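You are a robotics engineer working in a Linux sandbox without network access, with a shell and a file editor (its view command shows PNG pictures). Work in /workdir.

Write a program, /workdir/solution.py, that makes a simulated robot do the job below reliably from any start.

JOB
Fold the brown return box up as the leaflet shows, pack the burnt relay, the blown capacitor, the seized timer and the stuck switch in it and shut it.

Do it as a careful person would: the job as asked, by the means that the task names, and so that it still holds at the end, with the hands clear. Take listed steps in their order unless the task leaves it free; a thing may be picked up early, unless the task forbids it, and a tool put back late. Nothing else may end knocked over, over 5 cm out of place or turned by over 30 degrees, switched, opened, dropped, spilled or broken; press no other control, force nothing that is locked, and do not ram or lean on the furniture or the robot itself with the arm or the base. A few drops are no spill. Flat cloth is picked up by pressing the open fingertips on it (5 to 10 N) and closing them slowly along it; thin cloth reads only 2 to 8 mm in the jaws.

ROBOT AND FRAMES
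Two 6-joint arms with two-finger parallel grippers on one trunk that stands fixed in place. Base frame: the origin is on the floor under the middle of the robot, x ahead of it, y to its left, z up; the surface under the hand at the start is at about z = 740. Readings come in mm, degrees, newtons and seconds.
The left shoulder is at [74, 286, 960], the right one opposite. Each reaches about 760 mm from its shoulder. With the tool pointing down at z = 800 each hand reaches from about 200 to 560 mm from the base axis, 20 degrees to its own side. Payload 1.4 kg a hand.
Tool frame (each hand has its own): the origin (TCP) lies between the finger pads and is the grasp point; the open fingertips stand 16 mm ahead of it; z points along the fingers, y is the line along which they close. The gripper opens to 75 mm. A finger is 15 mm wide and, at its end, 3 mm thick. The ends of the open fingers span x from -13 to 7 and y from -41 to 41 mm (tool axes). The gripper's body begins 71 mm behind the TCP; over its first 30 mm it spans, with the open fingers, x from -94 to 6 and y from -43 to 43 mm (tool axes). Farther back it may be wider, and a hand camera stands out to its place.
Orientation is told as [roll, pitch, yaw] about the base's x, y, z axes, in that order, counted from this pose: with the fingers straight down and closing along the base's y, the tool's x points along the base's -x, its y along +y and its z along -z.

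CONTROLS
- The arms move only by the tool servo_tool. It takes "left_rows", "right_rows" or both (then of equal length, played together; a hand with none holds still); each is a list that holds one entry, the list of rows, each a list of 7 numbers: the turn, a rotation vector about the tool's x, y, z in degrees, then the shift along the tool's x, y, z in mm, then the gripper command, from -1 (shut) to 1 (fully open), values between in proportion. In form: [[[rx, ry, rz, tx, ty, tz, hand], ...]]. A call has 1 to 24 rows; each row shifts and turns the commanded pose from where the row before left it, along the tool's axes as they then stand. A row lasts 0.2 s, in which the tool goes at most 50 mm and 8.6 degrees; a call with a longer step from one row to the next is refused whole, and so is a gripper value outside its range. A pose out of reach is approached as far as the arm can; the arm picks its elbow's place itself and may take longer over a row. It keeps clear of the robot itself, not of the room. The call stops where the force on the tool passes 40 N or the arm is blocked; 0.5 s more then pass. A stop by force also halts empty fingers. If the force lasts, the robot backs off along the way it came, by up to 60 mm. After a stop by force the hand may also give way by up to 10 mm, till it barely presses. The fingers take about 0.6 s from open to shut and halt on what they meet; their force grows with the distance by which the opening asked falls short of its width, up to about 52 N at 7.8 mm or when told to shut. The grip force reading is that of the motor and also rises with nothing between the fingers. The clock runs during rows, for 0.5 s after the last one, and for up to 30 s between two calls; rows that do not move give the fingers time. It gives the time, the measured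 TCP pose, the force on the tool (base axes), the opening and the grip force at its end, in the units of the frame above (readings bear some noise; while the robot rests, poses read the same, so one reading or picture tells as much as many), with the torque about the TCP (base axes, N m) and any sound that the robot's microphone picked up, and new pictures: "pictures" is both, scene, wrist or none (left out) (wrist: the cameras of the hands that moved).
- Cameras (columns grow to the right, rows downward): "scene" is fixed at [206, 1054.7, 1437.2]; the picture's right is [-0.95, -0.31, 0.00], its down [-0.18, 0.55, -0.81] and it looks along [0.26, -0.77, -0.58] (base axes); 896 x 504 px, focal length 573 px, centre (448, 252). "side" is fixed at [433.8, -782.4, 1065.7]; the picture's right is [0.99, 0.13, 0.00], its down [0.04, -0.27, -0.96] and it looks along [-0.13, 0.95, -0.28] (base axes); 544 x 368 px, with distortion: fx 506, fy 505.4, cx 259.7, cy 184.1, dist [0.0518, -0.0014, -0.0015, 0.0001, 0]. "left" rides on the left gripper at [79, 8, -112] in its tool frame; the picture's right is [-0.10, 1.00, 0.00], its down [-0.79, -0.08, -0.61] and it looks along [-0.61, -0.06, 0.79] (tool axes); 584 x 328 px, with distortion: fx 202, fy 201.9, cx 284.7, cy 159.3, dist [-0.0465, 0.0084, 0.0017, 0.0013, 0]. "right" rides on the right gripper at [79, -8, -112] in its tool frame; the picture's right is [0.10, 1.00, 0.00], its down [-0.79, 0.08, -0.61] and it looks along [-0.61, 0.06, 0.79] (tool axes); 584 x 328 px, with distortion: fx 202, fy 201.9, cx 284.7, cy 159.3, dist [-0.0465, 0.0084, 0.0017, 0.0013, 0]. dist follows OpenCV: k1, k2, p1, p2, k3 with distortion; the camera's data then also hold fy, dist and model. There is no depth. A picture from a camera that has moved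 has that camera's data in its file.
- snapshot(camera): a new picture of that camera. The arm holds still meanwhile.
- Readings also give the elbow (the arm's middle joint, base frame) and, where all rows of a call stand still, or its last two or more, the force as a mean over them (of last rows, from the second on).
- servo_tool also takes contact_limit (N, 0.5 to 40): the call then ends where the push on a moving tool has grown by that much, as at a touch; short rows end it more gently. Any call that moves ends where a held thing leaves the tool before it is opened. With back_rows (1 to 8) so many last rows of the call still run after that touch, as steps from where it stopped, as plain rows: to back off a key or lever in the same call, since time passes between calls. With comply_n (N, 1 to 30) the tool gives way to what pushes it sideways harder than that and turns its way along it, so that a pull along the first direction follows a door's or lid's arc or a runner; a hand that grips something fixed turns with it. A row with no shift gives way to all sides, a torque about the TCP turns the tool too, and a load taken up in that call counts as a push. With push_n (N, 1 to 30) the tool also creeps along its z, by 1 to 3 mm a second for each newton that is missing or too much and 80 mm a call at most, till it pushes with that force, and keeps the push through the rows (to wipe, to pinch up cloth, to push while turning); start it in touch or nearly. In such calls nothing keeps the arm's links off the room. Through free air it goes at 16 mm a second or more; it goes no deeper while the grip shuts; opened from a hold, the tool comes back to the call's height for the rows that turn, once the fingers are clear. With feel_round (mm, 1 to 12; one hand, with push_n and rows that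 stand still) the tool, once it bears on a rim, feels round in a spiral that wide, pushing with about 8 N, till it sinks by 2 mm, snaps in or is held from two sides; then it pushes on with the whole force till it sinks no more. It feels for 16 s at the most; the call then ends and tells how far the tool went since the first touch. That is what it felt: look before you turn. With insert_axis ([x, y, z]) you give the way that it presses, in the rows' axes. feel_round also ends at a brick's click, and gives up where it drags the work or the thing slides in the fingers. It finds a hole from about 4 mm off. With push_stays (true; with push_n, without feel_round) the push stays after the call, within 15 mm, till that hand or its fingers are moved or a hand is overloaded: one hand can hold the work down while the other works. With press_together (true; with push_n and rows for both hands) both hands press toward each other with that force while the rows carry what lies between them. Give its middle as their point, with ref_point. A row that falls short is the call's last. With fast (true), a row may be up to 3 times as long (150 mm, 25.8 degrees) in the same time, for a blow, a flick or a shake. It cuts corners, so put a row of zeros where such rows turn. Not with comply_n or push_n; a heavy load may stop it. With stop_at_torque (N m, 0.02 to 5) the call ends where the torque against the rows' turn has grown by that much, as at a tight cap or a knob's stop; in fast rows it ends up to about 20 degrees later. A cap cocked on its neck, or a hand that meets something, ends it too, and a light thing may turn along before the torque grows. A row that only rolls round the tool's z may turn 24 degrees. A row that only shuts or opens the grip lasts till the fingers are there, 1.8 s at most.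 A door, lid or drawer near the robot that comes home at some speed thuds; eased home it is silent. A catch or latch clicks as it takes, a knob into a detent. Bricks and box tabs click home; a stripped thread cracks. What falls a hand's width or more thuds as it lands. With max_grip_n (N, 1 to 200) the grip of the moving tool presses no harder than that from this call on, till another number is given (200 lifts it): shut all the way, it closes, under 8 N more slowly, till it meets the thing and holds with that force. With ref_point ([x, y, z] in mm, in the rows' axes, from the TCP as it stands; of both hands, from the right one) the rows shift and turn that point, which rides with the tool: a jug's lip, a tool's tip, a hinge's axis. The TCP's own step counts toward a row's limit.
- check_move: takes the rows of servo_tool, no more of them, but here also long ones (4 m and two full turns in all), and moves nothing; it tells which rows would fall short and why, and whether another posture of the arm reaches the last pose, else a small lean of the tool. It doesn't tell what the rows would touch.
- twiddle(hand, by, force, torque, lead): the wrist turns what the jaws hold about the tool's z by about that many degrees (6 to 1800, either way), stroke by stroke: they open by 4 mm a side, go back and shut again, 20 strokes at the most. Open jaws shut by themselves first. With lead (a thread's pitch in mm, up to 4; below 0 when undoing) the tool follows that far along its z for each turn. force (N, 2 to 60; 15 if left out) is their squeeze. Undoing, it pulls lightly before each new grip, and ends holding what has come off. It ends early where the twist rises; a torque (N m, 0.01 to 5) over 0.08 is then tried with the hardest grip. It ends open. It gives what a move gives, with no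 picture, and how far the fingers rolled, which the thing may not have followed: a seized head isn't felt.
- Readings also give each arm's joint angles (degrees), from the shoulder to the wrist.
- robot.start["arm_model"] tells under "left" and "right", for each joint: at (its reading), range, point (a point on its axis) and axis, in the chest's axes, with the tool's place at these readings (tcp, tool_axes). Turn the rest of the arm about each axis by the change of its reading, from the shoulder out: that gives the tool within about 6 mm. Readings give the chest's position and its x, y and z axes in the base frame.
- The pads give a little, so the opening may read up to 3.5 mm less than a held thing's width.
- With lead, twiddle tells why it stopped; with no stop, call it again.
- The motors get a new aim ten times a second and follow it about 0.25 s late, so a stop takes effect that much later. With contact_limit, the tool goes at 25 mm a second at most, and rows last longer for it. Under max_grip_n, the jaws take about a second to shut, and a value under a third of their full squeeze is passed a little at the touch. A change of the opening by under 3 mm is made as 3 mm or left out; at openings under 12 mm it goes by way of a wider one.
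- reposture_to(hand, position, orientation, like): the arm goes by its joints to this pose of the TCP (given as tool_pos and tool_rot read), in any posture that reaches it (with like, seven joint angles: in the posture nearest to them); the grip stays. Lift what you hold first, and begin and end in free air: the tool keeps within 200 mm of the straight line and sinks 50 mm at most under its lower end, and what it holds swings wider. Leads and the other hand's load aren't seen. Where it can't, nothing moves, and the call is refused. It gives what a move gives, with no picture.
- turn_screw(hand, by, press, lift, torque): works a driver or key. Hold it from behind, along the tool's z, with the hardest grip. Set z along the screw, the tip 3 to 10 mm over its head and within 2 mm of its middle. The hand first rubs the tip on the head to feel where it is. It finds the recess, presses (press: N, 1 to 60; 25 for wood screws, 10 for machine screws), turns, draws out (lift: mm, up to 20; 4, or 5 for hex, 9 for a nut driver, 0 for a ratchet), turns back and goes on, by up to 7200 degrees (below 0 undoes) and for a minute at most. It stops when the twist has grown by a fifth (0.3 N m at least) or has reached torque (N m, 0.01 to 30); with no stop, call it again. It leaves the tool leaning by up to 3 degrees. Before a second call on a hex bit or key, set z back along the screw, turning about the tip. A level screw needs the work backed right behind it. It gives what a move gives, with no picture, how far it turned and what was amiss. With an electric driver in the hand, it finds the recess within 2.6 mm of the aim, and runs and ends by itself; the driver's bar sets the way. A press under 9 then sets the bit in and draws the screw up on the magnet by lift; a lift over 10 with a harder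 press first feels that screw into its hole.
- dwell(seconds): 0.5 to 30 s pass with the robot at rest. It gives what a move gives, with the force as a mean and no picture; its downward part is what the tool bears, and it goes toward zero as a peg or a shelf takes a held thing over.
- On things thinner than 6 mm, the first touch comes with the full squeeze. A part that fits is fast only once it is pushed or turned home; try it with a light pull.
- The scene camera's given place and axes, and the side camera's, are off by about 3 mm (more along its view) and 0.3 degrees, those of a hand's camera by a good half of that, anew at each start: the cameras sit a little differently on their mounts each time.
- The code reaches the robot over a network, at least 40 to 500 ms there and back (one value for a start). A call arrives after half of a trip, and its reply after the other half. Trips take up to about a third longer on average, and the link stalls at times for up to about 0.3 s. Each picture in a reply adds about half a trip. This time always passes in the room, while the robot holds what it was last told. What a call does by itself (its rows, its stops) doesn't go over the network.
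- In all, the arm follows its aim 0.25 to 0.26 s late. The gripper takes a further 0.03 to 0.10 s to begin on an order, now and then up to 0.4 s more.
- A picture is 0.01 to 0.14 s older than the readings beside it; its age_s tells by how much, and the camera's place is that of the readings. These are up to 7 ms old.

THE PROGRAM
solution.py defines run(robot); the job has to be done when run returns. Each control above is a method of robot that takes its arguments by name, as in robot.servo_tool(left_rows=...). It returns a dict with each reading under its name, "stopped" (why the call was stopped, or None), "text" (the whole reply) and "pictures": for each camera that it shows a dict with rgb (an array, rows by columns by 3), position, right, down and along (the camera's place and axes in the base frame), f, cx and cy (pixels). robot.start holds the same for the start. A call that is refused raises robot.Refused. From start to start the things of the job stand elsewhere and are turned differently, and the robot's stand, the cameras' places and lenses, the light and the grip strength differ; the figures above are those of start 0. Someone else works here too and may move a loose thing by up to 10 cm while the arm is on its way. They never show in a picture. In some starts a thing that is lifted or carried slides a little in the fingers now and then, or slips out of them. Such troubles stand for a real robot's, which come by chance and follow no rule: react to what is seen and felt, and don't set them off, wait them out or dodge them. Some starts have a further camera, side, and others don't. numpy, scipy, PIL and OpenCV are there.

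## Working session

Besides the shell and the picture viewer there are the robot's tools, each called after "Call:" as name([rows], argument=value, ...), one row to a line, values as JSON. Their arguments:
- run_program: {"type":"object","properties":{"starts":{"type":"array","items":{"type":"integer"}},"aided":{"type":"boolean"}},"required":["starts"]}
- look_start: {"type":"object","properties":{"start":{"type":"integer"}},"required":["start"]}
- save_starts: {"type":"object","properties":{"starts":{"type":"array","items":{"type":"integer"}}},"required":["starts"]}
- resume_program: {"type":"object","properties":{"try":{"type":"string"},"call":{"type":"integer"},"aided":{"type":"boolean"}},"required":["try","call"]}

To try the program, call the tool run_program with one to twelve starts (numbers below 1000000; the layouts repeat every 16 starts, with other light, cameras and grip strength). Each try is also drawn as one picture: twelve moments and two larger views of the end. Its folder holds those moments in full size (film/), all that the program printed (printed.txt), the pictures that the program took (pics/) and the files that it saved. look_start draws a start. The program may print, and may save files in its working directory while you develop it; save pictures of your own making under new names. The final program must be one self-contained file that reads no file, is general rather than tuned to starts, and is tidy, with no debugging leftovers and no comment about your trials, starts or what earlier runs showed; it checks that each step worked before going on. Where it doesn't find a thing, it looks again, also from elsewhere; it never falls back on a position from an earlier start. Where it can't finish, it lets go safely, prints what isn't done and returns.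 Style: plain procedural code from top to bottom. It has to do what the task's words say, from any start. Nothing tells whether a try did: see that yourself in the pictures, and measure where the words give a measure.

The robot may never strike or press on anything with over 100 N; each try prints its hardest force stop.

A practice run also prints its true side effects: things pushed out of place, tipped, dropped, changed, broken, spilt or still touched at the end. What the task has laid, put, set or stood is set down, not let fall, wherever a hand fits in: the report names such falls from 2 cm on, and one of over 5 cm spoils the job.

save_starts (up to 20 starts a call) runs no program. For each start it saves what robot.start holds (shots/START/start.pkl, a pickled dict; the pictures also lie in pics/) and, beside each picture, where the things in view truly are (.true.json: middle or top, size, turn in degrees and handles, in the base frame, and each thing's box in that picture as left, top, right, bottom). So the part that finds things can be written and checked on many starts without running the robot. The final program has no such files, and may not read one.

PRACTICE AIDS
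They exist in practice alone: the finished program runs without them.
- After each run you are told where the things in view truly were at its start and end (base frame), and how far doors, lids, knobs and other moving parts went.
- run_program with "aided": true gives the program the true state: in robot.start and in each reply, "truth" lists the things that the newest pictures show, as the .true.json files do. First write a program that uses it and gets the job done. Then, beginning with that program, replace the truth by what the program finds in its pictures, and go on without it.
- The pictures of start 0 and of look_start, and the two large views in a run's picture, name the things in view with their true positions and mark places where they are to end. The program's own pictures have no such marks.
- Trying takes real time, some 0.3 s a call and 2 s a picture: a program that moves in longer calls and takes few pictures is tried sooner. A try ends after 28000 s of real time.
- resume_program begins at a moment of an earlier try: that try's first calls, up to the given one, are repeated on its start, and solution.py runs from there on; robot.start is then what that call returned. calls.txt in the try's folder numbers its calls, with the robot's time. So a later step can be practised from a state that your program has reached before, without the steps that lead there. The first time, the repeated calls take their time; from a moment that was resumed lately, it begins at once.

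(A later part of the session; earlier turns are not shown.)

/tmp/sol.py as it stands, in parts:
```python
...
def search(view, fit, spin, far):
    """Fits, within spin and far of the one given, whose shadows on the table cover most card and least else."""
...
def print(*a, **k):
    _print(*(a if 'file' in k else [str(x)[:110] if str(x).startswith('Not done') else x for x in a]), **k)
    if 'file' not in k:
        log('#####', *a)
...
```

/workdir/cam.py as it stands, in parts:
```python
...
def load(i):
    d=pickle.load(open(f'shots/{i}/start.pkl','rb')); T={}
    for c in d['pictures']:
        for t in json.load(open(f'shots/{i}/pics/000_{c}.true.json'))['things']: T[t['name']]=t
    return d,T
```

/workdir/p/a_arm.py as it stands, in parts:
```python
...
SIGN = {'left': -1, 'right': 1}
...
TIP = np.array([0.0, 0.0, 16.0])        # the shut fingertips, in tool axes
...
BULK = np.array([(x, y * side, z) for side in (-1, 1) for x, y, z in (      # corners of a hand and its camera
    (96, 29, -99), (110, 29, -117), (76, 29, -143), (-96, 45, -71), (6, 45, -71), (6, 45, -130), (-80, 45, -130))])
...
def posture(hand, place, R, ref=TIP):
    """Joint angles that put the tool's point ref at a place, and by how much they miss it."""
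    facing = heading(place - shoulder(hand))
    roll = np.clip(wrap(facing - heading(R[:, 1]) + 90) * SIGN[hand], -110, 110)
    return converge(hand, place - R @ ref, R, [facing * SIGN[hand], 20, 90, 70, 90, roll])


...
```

Call:
run_program(starts=[8,24], aided=true)

```text
start 8: the program ran to its end; ended at 38 s after 330 calls; force stops 0; side effects: none; picture: runs/060_start8/film.png
truly, at the start (base frame, mm): brown return box middle [312.0, 97.0, 741.0], turned -94.0 degrees; burnt relay middle [457.0, -112.0, 750.0], turned 40.0 degrees; brown return box inside top [314.0, 97.0, 743.0], turned -94.0 degrees; blown capacitor middle [372.0, -146.0, 750.0], turned 150.0 degrees; seized timer middle [378.0, -219.0, 751.0], turned -89.0 degrees; stuck switch middle [259.0, -134.0, 750.0], turned 139.0 degrees; brown return box left side middle [321.0, 213.0, 741.0], turned to 0.0 degrees (shut 90.0, open 0.0); brown return box back wall middle [418.0, 89.0, 741.0], turned to -0.0 degrees (shut 90.0, open 0.0); brown return box front wall middle [206.0, 106.0, 741.0], turned to -0.0 degrees (shut 90.0, open 0.0); brown return box right side middle [303.0, -18.0, 741.0], turned to 0.0 degrees (shut 90.0, open 0.0); brown return box wall top middle [178.0, 108.0, 741.0], turned to -0.0 degrees (shut 90.0, open 0.0); brown return box left back ear middle [426.0, 205.0, 741.0], turned to 0.0 degrees (shut 90.0, open 0.0); brown return box left front ear middle [214.0, 221.0, 741.0], turned to -0.0 degrees (shut 90.0, open 0.0); brown return box inner wall middle [151.0, 110.0, 741.0], turned to -0.0 degrees (shut 90.0, open 0.0); brown return box right back ear middle [409.0, -26.0, 741.0], turned to 0.0 degrees (shut 90.0, open 0.0); brown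 return box right front ear middle [196.0, -10.0, 741.0], turned to -0.0 degrees (shut 90.0, open 0.0)
truly, at the end (base frame, mm): brown return box middle [312.0, 97.0, 741.0], turned -94.0 degrees; burnt relay middle [457.0, -112.0, 750.0], turned 40.0 degrees; brown return box inside top [314.0, 97.0, 743.0], turned -94.0 degrees; blown capacitor middle [372.0, -146.0, 750.0], turned 150.0 degrees; seized timer middle [378.0, -219.0, 751.0], turned -89.0 degrees; stuck switch middle [259.0, -134.0, 750.0], turned 139.0 degrees; brown return box left side middle [321.0, 213.0, 741.0], turned to 0.0 degrees (shut 90.0, open 0.0); brown return box back wall middle [418.0, 89.0, 741.0], turned to -0.0 degrees (shut 90.0, open 0.0); brown return box front wall middle [206.0, 106.0, 741.0], turned to -0.0 degrees (shut 90.0, open 0.0); brown return box right side middle [303.0, -18.0, 741.0], turned to 0.0 degrees (shut 90.0, open 0.0); brown return box wall top middle [178.0, 108.0, 741.0], turned to -0.0 degrees (shut 90.0, open 0.0); brown return box left back ear middle [426.0, 205.0, 741.0], turned to 0.0 degrees (shut 90.0, open 0.0); brown return box left front ear middle [214.0, 221.0, 741.0], turned to -0.0 degrees (shut 90.0, open 0.0); brown return box inner wall middle [151.0, 110.0, 741.0], turned to -0.0 degrees (shut 90.0, open 0.0); brown return box right back ear middle [409.0, -26.0, 741.0], turned to 0.0 degrees (shut 90.0, open 0.0); brown return box right front ear middle [196.0, -10.0, 741.0], turned to -0.0 degrees (shut 90.0, open 0.0)
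truly, parts that move: brown return box left side turns from 90 (shut) to 0 (open) degrees: 0 at the start, 0 to 0 on the way, 0 at the end; brown return box back wall turns from 90 (shut) to 0 (open) degrees: -0 at the start, -0 to -0 on the way, -0 at the end; brown return box front wall turns from 90 (shut) to 0 (open) degrees: -0 at the start, -0 to -0 on the way, -0 at the end; brown return box right side turns from 90 (shut) to 0 (open) degrees: 0 at the start, 0 to 0 on the way, 0 at the end; brown return box wall top turns from 90 (shut) to 0 (open) degrees: -0 at the start, -0 to -0 on the way, -0 at the end; brown return box left back ear turns from 90 (shut) to 0 (open) degrees: 0 at the start, 0 to 0 on the way, 0 at the end; brown return box left front ear turns from 90 (shut) to 0 (open) degrees: -0 at the start, -0 to -0 on the way, -0 at the end; brown return box inner wall turns from 90 (shut) to 0 (open) degrees: -0 at the start, -0 to -0 on the way, -0 at the end

start 24: the program ran to its end; ended at 20 s after 330 calls; force stops 0; side effects: none; picture: runs/060_start24/film.png
truly, at the start (base frame, mm): brown return box middle [312.0, 97.0, 741.0], turned -94.0 degrees; burnt relay middle [457.0, -112.0, 750.0], turned 40.0 degrees; brown return box inside top [314.0, 97.0, 743.0], turned -94.0 degrees; blown capacitor middle [372.0, -146.0, 750.0], turned 150.0 degrees; seized timer middle [378.0, -219.0, 751.0], turned -89.0 degrees; stuck switch middle [259.0, -134.0, 750.0], turned 139.0 degrees; brown return box back wall middle [418.0, 89.0, 741.0], turned to -0.0 degrees (shut 90.0, open 0.0); brown return box right side middle [303.0, -18.0, 741.0], turned to 0.0 degrees (shut 90.0, open 0.0); brown return box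 front wall middle [206.0, 106.0, 741.0], turned to -0.0 degrees (shut 90.0, open 0.0); brown return box left side middle [321.0, 213.0, 741.0], turned to 0.0 degrees (shut 90.0, open 0.0); brown return box right back ear middle [409.0, -26.0, 741.0], turned to 0.0 degrees (shut 90.0, open 0.0); brown return box wall top middle [178.0, 108.0, 741.0], turned to -0.0 degrees (shut 90.0, open 0.0); brown return box right front ear middle [196.0, -10.0, 741.0], turned to -0.0 degrees (shut 90.0, open 0.0); brown return box left back ear middle [426.0, 205.0, 741.0], turned to 0.0 degrees (shut 90.0, open 0.0); brown return box inner wall middle [151.0, 110.0, 741.0], turned to -0.0 degrees (shut 90.0, open 0.0); brown return box left front ear middle [214.0, 221.0, 741.0], turned to -0.0 degrees (shut 90.0, open 0.0)
truly, at the end (base frame, mm): brown return box middle [312.0, 97.0, 741.0], turned -94.0 degrees; burnt relay middle [457.0, -112.0, 750.0], turned 40.0 degrees; brown return box inside top [314.0, 97.0, 743.0], turned -94.0 degrees; blown capacitor middle [372.0, -146.0, 750.0], turned 150.0 degrees; seized timer middle [378.0, -219.0, 751.0], turned -89.0 degrees; stuck switch middle [259.0, -134.0, 750.0], turned 139.0 degrees; brown return box back wall middle [418.0, 89.0, 741.0], turned to -0.0 degrees (shut 90.0, open 0.0); brown return box right side middle [303.0, -18.0, 741.0], turned to 0.0 degrees (shut 90.0, open 0.0); brown return box front wall middle [206.0, 106.0, 741.0], turned to -0.0 degrees (shut 90.0, open 0.0); brown return box left side middle [321.0, 213.0, 741.0], turned to 0.0 degrees (shut 90.0, open 0.0); brown return box right back ear middle [409.0, -26.0, 741.0], turned to 0.0 degrees (shut 90.0, open 0.0); brown return box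 wall top middle [178.0, 108.0, 741.0], turned to -0.0 degrees (shut 90.0, open 0.0); brown return box right front ear middle [196.0, -10.0, 741.0], turned to -0.0 degrees (shut 90.0, open 0.0); brown return box left back ear middle [426.0, 205.0, 741.0], turned to 0.0 degrees (shut 90.0, open 0.0); brown return box inner wall middle [151.0, 110.0, 741.0], turned to -0.0 degrees (shut 90.0, open 0.0); brown return box left front ear middle [214.0, 221.0, 741.0], turned to -0.0 degrees (shut 90.0, open 0.0)
truly, parts that move: brown return box back wall turns from 90 (shut) to 0 (open) degrees: -0 at the start, -0 to -0 on the way, -0 at the end; brown return box right side turns from 90 (shut) to 0 (open) degrees: 0 at the start, 0 to 0 on the way, 0 at the end; brown return box front wall turns from 90 (shut) to 0 (open) degrees: -0 at the start, -0 to -0 on the way, -0 at the end; brown return box left side turns from 90 (shut) to 0 (open) degrees: 0 at the start, 0 to 0 on the way, 0 at the end; brown return box right back ear turns from 90 (shut) to 0 (open) degrees: 0 at the start, 0 to 0 on the way, 0 at the end; brown return box wall top turns from 90 (shut) to 0 (open) degrees: -0 at the start, -0 to -0 on the way, -0 at the end; brown return box right front ear turns from 90 (shut) to 0 (open) degrees: -0 at the start, -0 to -0 on the way, -0 at the end; brown return box left back ear turns from 90 (shut) to 0 (open) degrees: 0 at the start, 0 to 0 on the way, 0 at the end
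```

```bash
cd /workdir; python3 - <<'E'
import pickle,glob
P=pickle.load(open(glob.glob('runs/060_start8/probe.pkl')[0],'rb'))
for h,p,R,t in P[:6]: print(h,p.round(),t[:520].replace('\n',' | '))
E
```

```text
left [330. 268. 805.] left hand would fall short: row 12, 13, 14, 15, 16, 17, 18, 19, 20, 21, 22, 23, 24 (row 12: the arm would meet the robot's body; short by 3.0 mm and 0.0 degrees; no clear posture reaches the last pose from here)
right [ 330. -192.  805.] right hand would fall short: row 14, 15, 16, 17, 18, 19, 20, 21, 22, 23, 24 (row 14: the arm would meet the robot's body; short by 7.0 mm and 0.0 degrees; no clear posture reaches the last pose from here)
left [330. 217. 760.] left hand would fall short: row 17, 18, 19, 20, 21, 22, 23, 24 (row 17: the arm would meet the robot's body; short by 4.0 mm and 0.0 degrees; no clear posture reaches the last pose from here)
right [330. -53. 760.] right hand would fall short: row 15, 16, 17, 18, 19, 20, 21, 22, 23, 24 (row 15: the arm would meet the robot's body; short by 4.0 mm and 0.0 degrees; no clear posture reaches the last pose from here)
left [330. -38. 785.] left hand would fall short: row 16, 17, 18, 19, 20, 21, 22, 23, 24 (row 16: the arm would meet the robot's body; short by 4.0 mm and 0.0 degrees; no clear posture reaches the last pose from here)
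right [ 330. -307.  950.] right hand would fall short: row 16, 17, 18, 19, 20, 21, 22, 23, 24 (row 16: the arm would meet the robot's body; short by 8.0 mm and 0.0 degrees; no clear posture reaches the last pose from here)
```

```bash
cd /workdir && cat > t20.py <<'E'
import pickle,glob,re,numpy as np
exec(open('p/a_arm.py').read())
B=[]
for f in glob.glob('runs/060_start*/probe.pkl'):
    for h,p,R,t in pickle.load(open(f,'rb')):
        m=re.search(r"\(row (\d+): ([^;]*); short by ([\d.]+) mm",t)
        if not m: B.append((h,p*[0,1,1]+[130,0,0],R,'free')); continue
        k=int(m[1])
        if k<3: continue
        body='body' in m[2]
        x=330-9*(k-2)+(min(float(m[3]),9) if body else 9)
        B.append((h,p*[0,1,1]+[x,0,0],R,'body' if body else 'free'))
pickle.dump(B,open('/tmp/B.pkl','wb'))
print(len(B),sum(b[3]=='body' for b in B))
from scipy.optimize import least_squares
hit=[b for b in B if b[3]=='body']
# residual of old model
for zlo,zhi in ((740,750),(750,790),(790,840),(840,920),(920,960)):
    sel=[b for b in hit if zlo<=b[1][2]<zhi]
    xs=[(b[1]+(BULK-TIP)@b[2].T)[:,0].min() for b in sel]
    print(zlo,len(sel),'min x of BULK at boundary',np.percentile(xs,[0,10,50,90,100]).round(),'tip x',np.percentile([b[1][0] for b in sel],[0,10,50,90,100]).round())
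import matplotlib
E
python3 t20.py 2>&1 | head -8; cat > t21.py <<'E'
import pickle,numpy as np
exec(open('p/a_arm.py').read())
from scipy.optimize import least_squares
B=pickle.load(open('/tmp/B.pkl','rb'))
hit=[b for b in B if b[3]=='body' and (b[1][2]<840 or abs(b[1][1])<170)]
P=np.array([b[1]-b[2]@TIP for b in hit]); Rs=np.array([b[2] for b in hit]); sg=np.array([SIGN[b[0]] for b in hit])
def dist(x):
    X0,Z0=x[:2]; C=x[2:].reshape(-1,4)
    c=C[None,:,:3]*np.stack([np.ones(len(sg)),sg,np.ones(len(sg))],1)[:,None]
    w=P[:,None]+np.einsum('nij,nkj->nki',Rs,c)
    dx,dz=w[...,0]-X0,w[...,2]-Z0
    d=np.hypot(np.maximum(dx,0),np.maximum(dz,0))+np.minimum(np.maximum(dx,dz),0)-C[:,3]
    return d.min(1),d.argmin(1)
x0=np.r_[120,900, 0,0,10,20, -45,0,-90,60, 85,0,-120,40, -44,0,-150,55, -70,30,-80,25,-70,-30,-80,25]
r=least_squares(lambda x:np.r_[dist(x)[0],0.02*(x-x0)],x0,loss='soft_l1',f_scale=3)
d,k=dist(r.x); print(r.x[:2].round(),r.x[2:].reshape(-1,4).round(),np.bincount(k),np.percentile(d,[0,2,10,50,90,98,100]).round(1))
for i in np.argsort(-d)[:8]:
    q,_=posture(hit[i][0],hit[i][1],hit[i][2]); print(hit[i][0],hit[i][1].round(),round(d[i]),q.round())
E
python3 t21.py
```

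```text
416 368
740 100 min x of BULK at boundary [ 70.  90. 140. 176. 191.] tip x [150. 177. 220. 286. 317.]
750 108 min x of BULK at boundary [ 59.  87. 138. 180. 199.] tip x [162. 185. 217. 293. 328.]
790 111 min x of BULK at boundary [ 47.  71. 118. 161. 187.] tip x [172. 186. 210. 245. 321.]
840 41 min x of BULK at boundary [ 21.  46.  83. 130. 135.] tip x [146. 168. 191. 231. 274.]
920 8 min x of BULK at boundary [32. 46. 66. 85. 97.] tip x [141. 160. 188. 214. 219.]
Traceback (most recent call last):
  File "/workdir/t20.py", line 22, in <module>
[141. 852.] [[  -9.   27.   -1.   45.]
 [ -37.    1.  -64.   95.]
 [  93.   -7. -125.   33.]
 [ -44.    0. -150.   55.]
 [ -70.   30.  -80.   25.]
 [ -70.  -30.  -80.   25.]] [ 59 196  71] [-26.7 -18.2  -9.3   0.3   7.8  24.6  49.8]
left [258. 254. 835.] 50 [ 19. -15. 148.  31.  97.   3.]
left [234. 315. 835.] 44 [ 11.  -5. 142.  43. 109.  16.]
right [ 182. -138.  910.] 42 [ 40. -29. 140.  47.  75.  -1.]
right [ 234. -309.  805.] 36 [ -5.  -2. 145.  34.  88.  -2.]
right [ 227. -302.  805.] 34 [ -2.   0. 144.  37.  88.  -1.]
left [204. 323. 835.] 30 [ -1.  -1. 139.  50.  98.   7.]
right [ 222. -231.  835.] 28 [ 29.  -7. 141.  42.  96.  -1.]
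right [ 244. -280.  805.] 21 [ 11. -18. 158.  20.  96.   3.]
```

```bash
cd /workdir && cat > t21.py <<'E'
import pickle,numpy as np
exec(open('p/a_arm.py').read())
from scipy.optimize import least_squares
B=pickle.load(open('/tmp/B.pkl','rb'))
hit=B; isb=np.array([b[3]=='body' for b in B])
P=np.array([b[1]-b[2]@TIP for b in hit]); Rs=np.array([b[2] for b in hit]); sg=np.array([SIGN[b[0]] for b in hit])
def dist(x,full=False):
    Z0,cx,cr=x[:3]; C=x[3:].reshape(-1,4)
    c=C[None,:,:3]*np.stack([np.ones(len(sg)),sg,np.ones(len(sg))],1)[:,None]
    w=P[:,None]+np.einsum('nij,nkj->nki',Rs,c)
    dx,dz=w[...,0]-120,w[...,2]-Z0
    d=np.hypot(np.maximum(dx,0),np.maximum(dz,0))+np.minimum(np.maximum(dx,dz),0)-C[:,3]
    e=np.hypot(w[...,0]-cx,w[...,1]+300*sg[:,None])-cr-C[:,3]
    a=np.hstack([d,e])
    return (a.min(1),a.argmin(1)) if full else a.min(1)
def res(x):
    d=dist(x); return np.where(isb,d,np.minimum(d,0))
rng=np.random.default_rng(0); best=None
for n in (3,4,5):
  best=None
  for it in range(14):
    x0=np.r_[880,60,60,np.array([[0,0,0,55],[-40,0,-85,100],[93,0,-125,50],[-44,0,-170,70],[-10,0,-50,70]])[:n].ravel()]+rng.normal(0,14,3+4*n)*(it>0)
    r=least_squares(lambda x:np.r_[res(x),0.01*(x-x0)],x0,loss='soft_l1',f_scale=2,max_nfev=60)
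    if best is None or r.cost<best.cost: best=r
  d,k=dist(best.x,1); print(round(best.cost),best.x[:3].round(),best.x[3:].reshape(-1,4).round().tolist(),np.bincount(k[isb]),np.percentile(d[isb],[0,2,10,50,90,98,100]).round(1))
for i in np.argsort(-d*isb)[:6]:
    q,_=posture(hit[i][0],hit[i][1],hit[i][2]); print(hit[i][0],hit[i][1].round(),round(d[i]),q.round())
E
python3 t21.py
```

```text
3191 [841. 102. -23.] [[9.0, 50.0, 4.0, 39.0], [-38.0, 1.0, -63.0, 116.0], [103.0, -7.0, -124.0, 47.0]] [ 47 191  69   0  18  43] [-24.1 -17.1  -9.7   0.3   7.6  16.9  32. ]
2665 [844.  96. -15.] [[-23.0, -33.0, -44.0, 82.0], [-18.0, 25.0, -48.0, 87.0], [110.0, -7.0, -125.0, 40.0], [-94.0, 62.0, -60.0, 44.0]] [ 51 150  66  32  12   7  50] [-23.1 -15.   -6.4   0.1   8.6  17.   38.3]
2648 [844.  97. -15.] [[-20.0, 23.0, -48.0, 89.0], [-100.0, 70.0, -59.0, 35.0], [109.0, -7.0, -125.0, 41.0], [-60.0, 9.0, -141.0, 64.0], [-22.0, -33.0, -45.0, 81.0]] [153  27  66   3  51   6   0  50   0  12] [-23.1 -15.1  -6.3   0.    8.8  17.2  38.2]
left [207. 271. 910.] 38 [-24. -21. 139.  65.  54. -35.]
right [193. -86. 835.] 24 [ 35.  17. 124.  44.  53. -19.]
left [213. 244. 910.] 24 [-11. -23. 139.  60.  56. -28.]
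left [141. 204. 950.] 23 [ 20. -35. 134.  74.  68.  -8.]
left [198.  86. 835.] 22 [ 44.  20. 116.  52.  69.  -9.]
left [200. 137. 870.] 19 [ 44. -21. 144.  36.  84.   1.]
```

```bash
cd /workdir && wc -l p/*.py && cat p/a_arm.py
```

```text
  326 p/a_arm.py
  240 p/b_see.py
  287 p/c_look.py
  353 p/d_parts.py
  619 p/e_fold.py
  121 p/z_debug.py
 1946 total
"""Folds the return box as its leaflet shows, packs the four failed parts and shuts it.

Lengths are in mm, angles in degrees, forces in N. Points of the box are told as (u, v, z):
u across it to the right, v from the middle of its floor toward the lid, z up from the table.
"""
from itertools import product
from types import SimpleNamespace

import cv2
import numpy as np
from scipy.spatial.transform import Rotation

TABLE = 740.0
UP = np.array([0.0, 0.0, 1.0])
HANDS = ('left', 'right')
SIGN = {'left': -1, 'right': 1}
OTHER = {'left': 'right', 'right': 'left'}
DOWN = np.diag([-1.0, 1.0, -1.0])       # tool axes with the fingers straight down
TIP = np.array([0.0, 0.0, 16.0])        # the shut fingertips, in tool axes
STIFFNESS = np.array([80, 80, 80, 10, 10, 10.0])        # of the joints, N m per radian
LIMITS = np.array([[-148, 173], [-88, 118], [2, 175], [-88, 88], [2, 178], [-118, 118.0]])
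EASY = LIMITS + np.array([[6, -6], [6, -6], [40, -8], [4, -4], [6, -6], [5, -5]])

BULK = np.array([(x, y * side, z) for side in (-1, 1) for x, y, z in (      # corners of a hand and its camera
    (96, 29, -99), (110, 29, -117), (76, 29, -143), (-96, 45, -71), (6, 45, -71), (6, 45, -130), (-80, 45, -130))])

S = SimpleNamespace()       # all that the program knows at the moment


class Trouble(Exception):
    """A step that could not be done."""


# ---------------------------------------------------------------- geometry

def unit(v):
    v = np.asarray(v, float)
    return v / np.linalg.norm(v, axis=-1, keepdims=True)


def cos(a):
    return np.cos(np.radians(a))


def sin(a):
    return np.sin(np.radians(a))


def heading(v):
    return np.degrees(np.arctan2(v[1], v[0]))


def way(a):
    return np.array([cos(a), sin(a), 0.0])


def wrap(a, period=360):
    return (a + period / 2) % period - period / 2


def apart(place, others):
    """How far a place is from the nearest of some others, as seen from above."""
    return min([np.linalg.norm((place - other)[:2]) for other in others] + [999])


def turn(axis, a):
    return Rotation.from_rotvec(unit(axis) * np.radians(a)).as_matrix()


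def upright(yaw=0, lean=0, toward=(1, 0, 0)):
    """Tool axes with the fingers down and turned by yaw, their tips then swung toward a side."""
    return turn(np.cross(toward, UP), lean) @ turn(UP, yaw) @ DOWN


def shoulder(hand):
    return np.array([60.0, -300.0 * SIGN[hand], TABLE])


def across(hand, place, line, lean=0, toward=None):
    """Tool axes with the jaws closing along a line, the tips swung against it by lean."""
    facing = heading(place - shoulder(hand))
    yaw = facing + wrap(heading(line) - 90 - facing, 180)
    return upright(yaw, lean, -line if toward is None else toward)


# ---------------------------------------------------------------- the arms

def arm_pose(hand, q):
    """TCP, tool axes, and a point and the axis of each joint, at the joint angles q."""
    s = SIGN[hand]
    points = np.array([[60, 0, 919], [80, 0, 960], [80, 0, 1224], [325, 0, 1284], [365, 0, 1210],
                       [325, 0, 1174.7], [280.8, 0, 1043.7]]) - [0, 300 * s, 0]
    axes = np.array([[0, 0, s], [0, 1, 0], [0, 1, 0], [0, 1, 0], [-s, 0, 0], [0, 0, -s]], float)
    turns = Rotation.from_rotvec(axes * np.radians(q - [0, 0, 90, 90, 90, 0])[:, None]).as_matrix()
    R, t, at, along = np.eye(3), np.zeros(3), [], []
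    for point, axis, T in zip(points, axes, turns):
        at.append(R @ point + t)
        along.append(R @ axis)
        R, t = R @ T, t + R @ (point - T @ point)
    return R @ points[6] + t, R @ DOWN, np.array(at), np.array(along)


def joints(hand):
    return np.array(S.reply[hand + '_joint angles'], float)[[0, 1, 3, 4, 5, 6]]


def converge(hand, tcp, R, q):
    """Joint angles near q for a pose, and by how much they miss it."""
    q = np.array(q, float)
    for _ in range(40):
        p, Q, at, along = arm_pose(hand, q)
        miss = np.r_[tcp - p, 200 * Rotation.from_matrix(R @ Q.T).as_rotvec()]
        if np.linalg.norm(miss) < 0.05:
            break
        J = np.vstack([np.cross(along, p - at).T, 200 * along.T])
        step = np.degrees(np.linalg.solve(J.T @ J + 50 * np.eye(6), J.T @ miss))
        q = np.clip(q + step * min(1, 20 / np.abs(step).max()), *LIMITS.T)
    return q, np.linalg.norm(miss)


def posture(hand, place, R, ref=TIP):
    """Joint angles that put the tool's point ref at a place, and by how much they miss it."""
    facing = heading(place - shoulder(hand))
    roll = np.clip(wrap(facing - heading(R[:, 1]) + 90) * SIGN[hand], -110, 110)
    return converge(hand, place - R @ ref, R, [facing * SIGN[hand], 20, 90, 70, 90, roll])


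def reaches(hand, place, R, ref=TIP):
    """Whether the arm takes a pose with ease, its hand clear of the table and of the robot's cross beam."""
    x, _, z = (place + (BULK - ref) @ R.T).T
    if z.min() < TABLE + 8 or np.any((x < 143) & (z < TABLE + 180)):
        return False
    q, miss = posture(hand, np.asarray(place, float), R, ref)
    return miss < 0.5 and np.all(q > EASY[:, 0]) and np.all(q < EASY[:, 1])


def swing_to_reach(hand, axis, poses, ref=TIP, most=40):
    """The least turn about an axis that lets the arm reach all the poses."""
    for a in sorted(range(-most, most + 1, 5), key=abs):
        T = turn(axis, a)
        if all(reaches(hand, place, T @ R, ref) for place, R in poses):
            return T
    raise Trouble('the %s hand cannot reach its work' % hand)


def read_pose(hand):
    R = Rotation.from_euler('xyz', S.reply[hand + '_tool_rot'], degrees=True).as_matrix() @ DOWN
    return np.array(S.reply[hand + '_tool_pos'], float), R


def tip(hand, ref=TIP):
    p, R = read_pose(hand)
    return p + R @ ref


def aim(hand, ref=TIP):
    p, R = S.command[hand]
    return p + R @ ref


def force(hand):
    return np.array(S.reply[hand + '_force'], float)


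def opening(hand):
    return S.reply[hand + '_opening']


def pad(R, side, gap):
    """The end of the finger that lies toward a side, in tool axes, with the jaws open by gap."""
    return TIP + [0, np.sign(R[:, 1] @ side) * gap / 2, 0]


def to(place, R=None, gap=None, rows=0):
    """A waypoint; what is None stays as it is."""
    return place, R, gap, rows


def pressing(hand, place, R, F, ref=TIP, gap=None, rows=0):
    """The waypoint that makes the soft arm press with the force F while it rests at a place."""
    q, _ = posture(hand, place, R, ref)
    p0, Q0, at, along = arm_pose(hand, q)
    p, Q, _, _ = arm_pose(hand, q + np.degrees(np.cross(along, place - at) @ F / 1000 / STIFFNESS))
    return to(place + p + Q @ ref - p0 - Q0 @ ref, Q @ Q0.T @ R, gap, rows)


def spread(hand, path, ref, step, swing):
    """Poses of the TCP and openings, one for each row, along the waypoints of the point ref."""
    (p, R), gap = S.command[hand], S.gap[hand]
    poses = []
    for place, Q, new_gap, rows in path:
        start = p + R @ ref
        place = start if place is None else np.asarray(place, float)
        new_gap = gap if new_gap is None else new_gap
        twist = Rotation.from_matrix(R.T @ (R if Q is None else Q)).as_rotvec()
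        far, angle = np.linalg.norm(place - start), np.degrees(np.linalg.norm(twist))
        n = int(max(rows - 1, far / step - 0.01, angle / swing, (far + angle) / 48, 0)) + 1
        for k in np.arange(1, n + 1) / n:
            Rk = R @ Rotation.from_rotvec(twist * k).as_matrix()
            poses.append((start + (place - start) * k - Rk @ ref, Rk, gap + (new_gap - gap) * k))
        p, R, gap = poses[-1]
    return poses


def play(plans, **options):
    """Sends the poses of one hand or both as rows. Tells whether they all ran."""
    total = max(map(len, plans.values()))
    for first in range(0, total, 24):
        rows = {}
        for hand, poses in plans.items():
            rows[hand + '_rows'] = [[]]
            for k in range(first, min(first + 24, total)):
                (p, R), (q, Q, gap) = S.command[hand], poses[min(k, len(poses) - 1)]
                twist = np.degrees(Rotation.from_matrix(R.T @ Q).as_rotvec())
                row = [*twist, *(R.T @ (q - p)), np.clip(gap / 37.5 - 1, -1, 1)]
                rows[hand + '_rows'][0].append([float(x) for x in row])
                S.command[hand], S.gap[hand] = (q, Q), gap
        S.reply = S.robot.servo_tool(**rows, **options)
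        S.clicks += S.reply['text'].count('click')
        if S.reply['stopped'] or 'out of reach' in S.reply['text']:
            S.command.update({hand: read_pose(hand) for hand in (HANDS if S.reply['stopped'] else plans)})
            for hand in S.pinned.keys() - plans.keys() if S.reply['stopped'] else ():
                move(hand, [pressing(hand, tip(hand), *S.pinned[hand][1:])], step=12)
            return False
    return True


def move(hand, path, ref=TIP, step=25, swing=8, **options):
    return play({hand: spread(hand, path, ref, step, swing)}, **options)


def lifted(hand, place, R, ref, clear):
    """A place raised to a clear height, and drawn in as far as the arm needs there; and the joint angles."""
    place = place + UP * max(0, TABLE + clear - place[2])
    for _ in range(8):
        q, miss = posture(hand, place, R, ref)
        if miss < 1 and q[2] > 30:
            break
        place = place + 15 * unit((shoulder(hand) - place) * [1, 1, 0])
    return place, q, miss


def route(hand, place, R, gap=None, ref=TIP, clear=100):
    """Waypoints up to a clear height, over by the joints, and down to a place."""
    start, Q = aim(hand, ref), S.command[hand][1]
    if np.linalg.norm((start - place)[:2]) < 30 and np.trace(Q.T @ R) > 2.8:
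        return [to(place, R, gap)]
    a, qa, miss = lifted(hand, start, Q, ref, clear)
    if miss > 2:
        a, qa = start, joints(hand)
    b, qb, miss = lifted(hand, place, R, ref, clear)
    if miss > 2:
        raise Trouble('the %s hand cannot reach its work' % hand)
    path = [to(a)] if a[2] > start[2] + 1 else []
    n = int(np.abs(qb - qa).max() / 7) + 1
    for k in range(1, n):
        p, Q, _, _ = arm_pose(hand, qa + (qb - qa) * k / n)
        p = p + Q @ ref
        path.append(to([p[0], p[1], np.clip(p[2], min(a[2], b[2]), max(a[2], b[2]) + 30)], Q))
    return path + [to(b, R, gap)] + ([to(place)] if np.linalg.norm(b - place) > 1 else [])


def go(hand, place, R, gap=None, ref=TIP, clear=100):
    """Takes a hand through free air to a place."""
    for _ in range(2):
        move(hand, route(hand, place, R, gap, ref, clear), ref, step=40, swing=8.4)
        if np.linalg.norm(tip(hand, ref) - place) < 25:
            return
        S.command[hand] = read_pose(hand)
    raise Trouble('the %s hand was stopped on its way' % hand)


def go_both(left, right, clear=100):
    """Takes both hands through free air, each to its (place, axes, opening)."""
    goals = dict(zip(HANDS, (left, right)))
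    play({hand: spread(hand, route(hand, *goal, clear=clear), TIP, 40, 8.4) for hand, goal in goals.items()})
    for hand, goal in goals.items():
        if np.linalg.norm(tip(hand) - goal[0]) > 25:
            go(hand, *goal, clear=clear)


def lag(hand, ref=TIP):
    """How far the command is ahead of where the hand has got to."""
    return aim(hand, ref) - tip(hand, ref)


def settle(hand, place, ref=TIP):
    """Makes up for what a hand in free air falls short of a place."""
    if np.linalg.norm(place - tip(hand, ref)) > 2.5:
        move(hand, [to(place + lag(hand, ref))], ref, step=15)


def grip(hand, newtons):
    move(hand, [to(None, gap=0)], max_grip_n=newtons)
    return opening(hand)


def release(hand, gap, away):
    """Opens the jaws where the hand is and draws it away."""
    move(hand, [to(None, gap=gap), to(tip(hand) + away)], step=20)


def resting(hand):
    """A place, axes and opening that keep a hand out of the way and out of the pictures."""
    return np.array([215.0, -420.0 * SIGN[hand], TABLE + 190]), upright(-35 * SIGN[hand]), 0


def rest(hand):
    if np.linalg.norm(tip(hand) - resting(hand)[0]) > 40:
        go(hand, *resting(hand), clear=150)


def pin(hand, place, R, push=14, shove=0):
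    """Holds the card down with the shut fingers, which stand over the place. That also tells the table's height."""
    ahead, F = lag(hand) * [1, 1, 0], shove - push * UP
    S.pinned[hand] = place, R, F
    if not move(hand, [to(place + ahead + 15 * UP), to(place + ahead - 3 * UP), pressing(hand, place + ahead, R, F)], step=12):
        raise Trouble('the %s hand could not hold the card down' % hand)
    if tip(hand)[2] < TABLE + 16:
        S.offset[hand][2] = tip(hand)[2] - TABLE - 2.5


def unpin(hand):
    if hand in S.pinned:
        place, R, _ = S.pinned.pop(hand)
        move(hand, [to(tip(hand) - 5 * UP, R), to(place + 100 * UP)])
```

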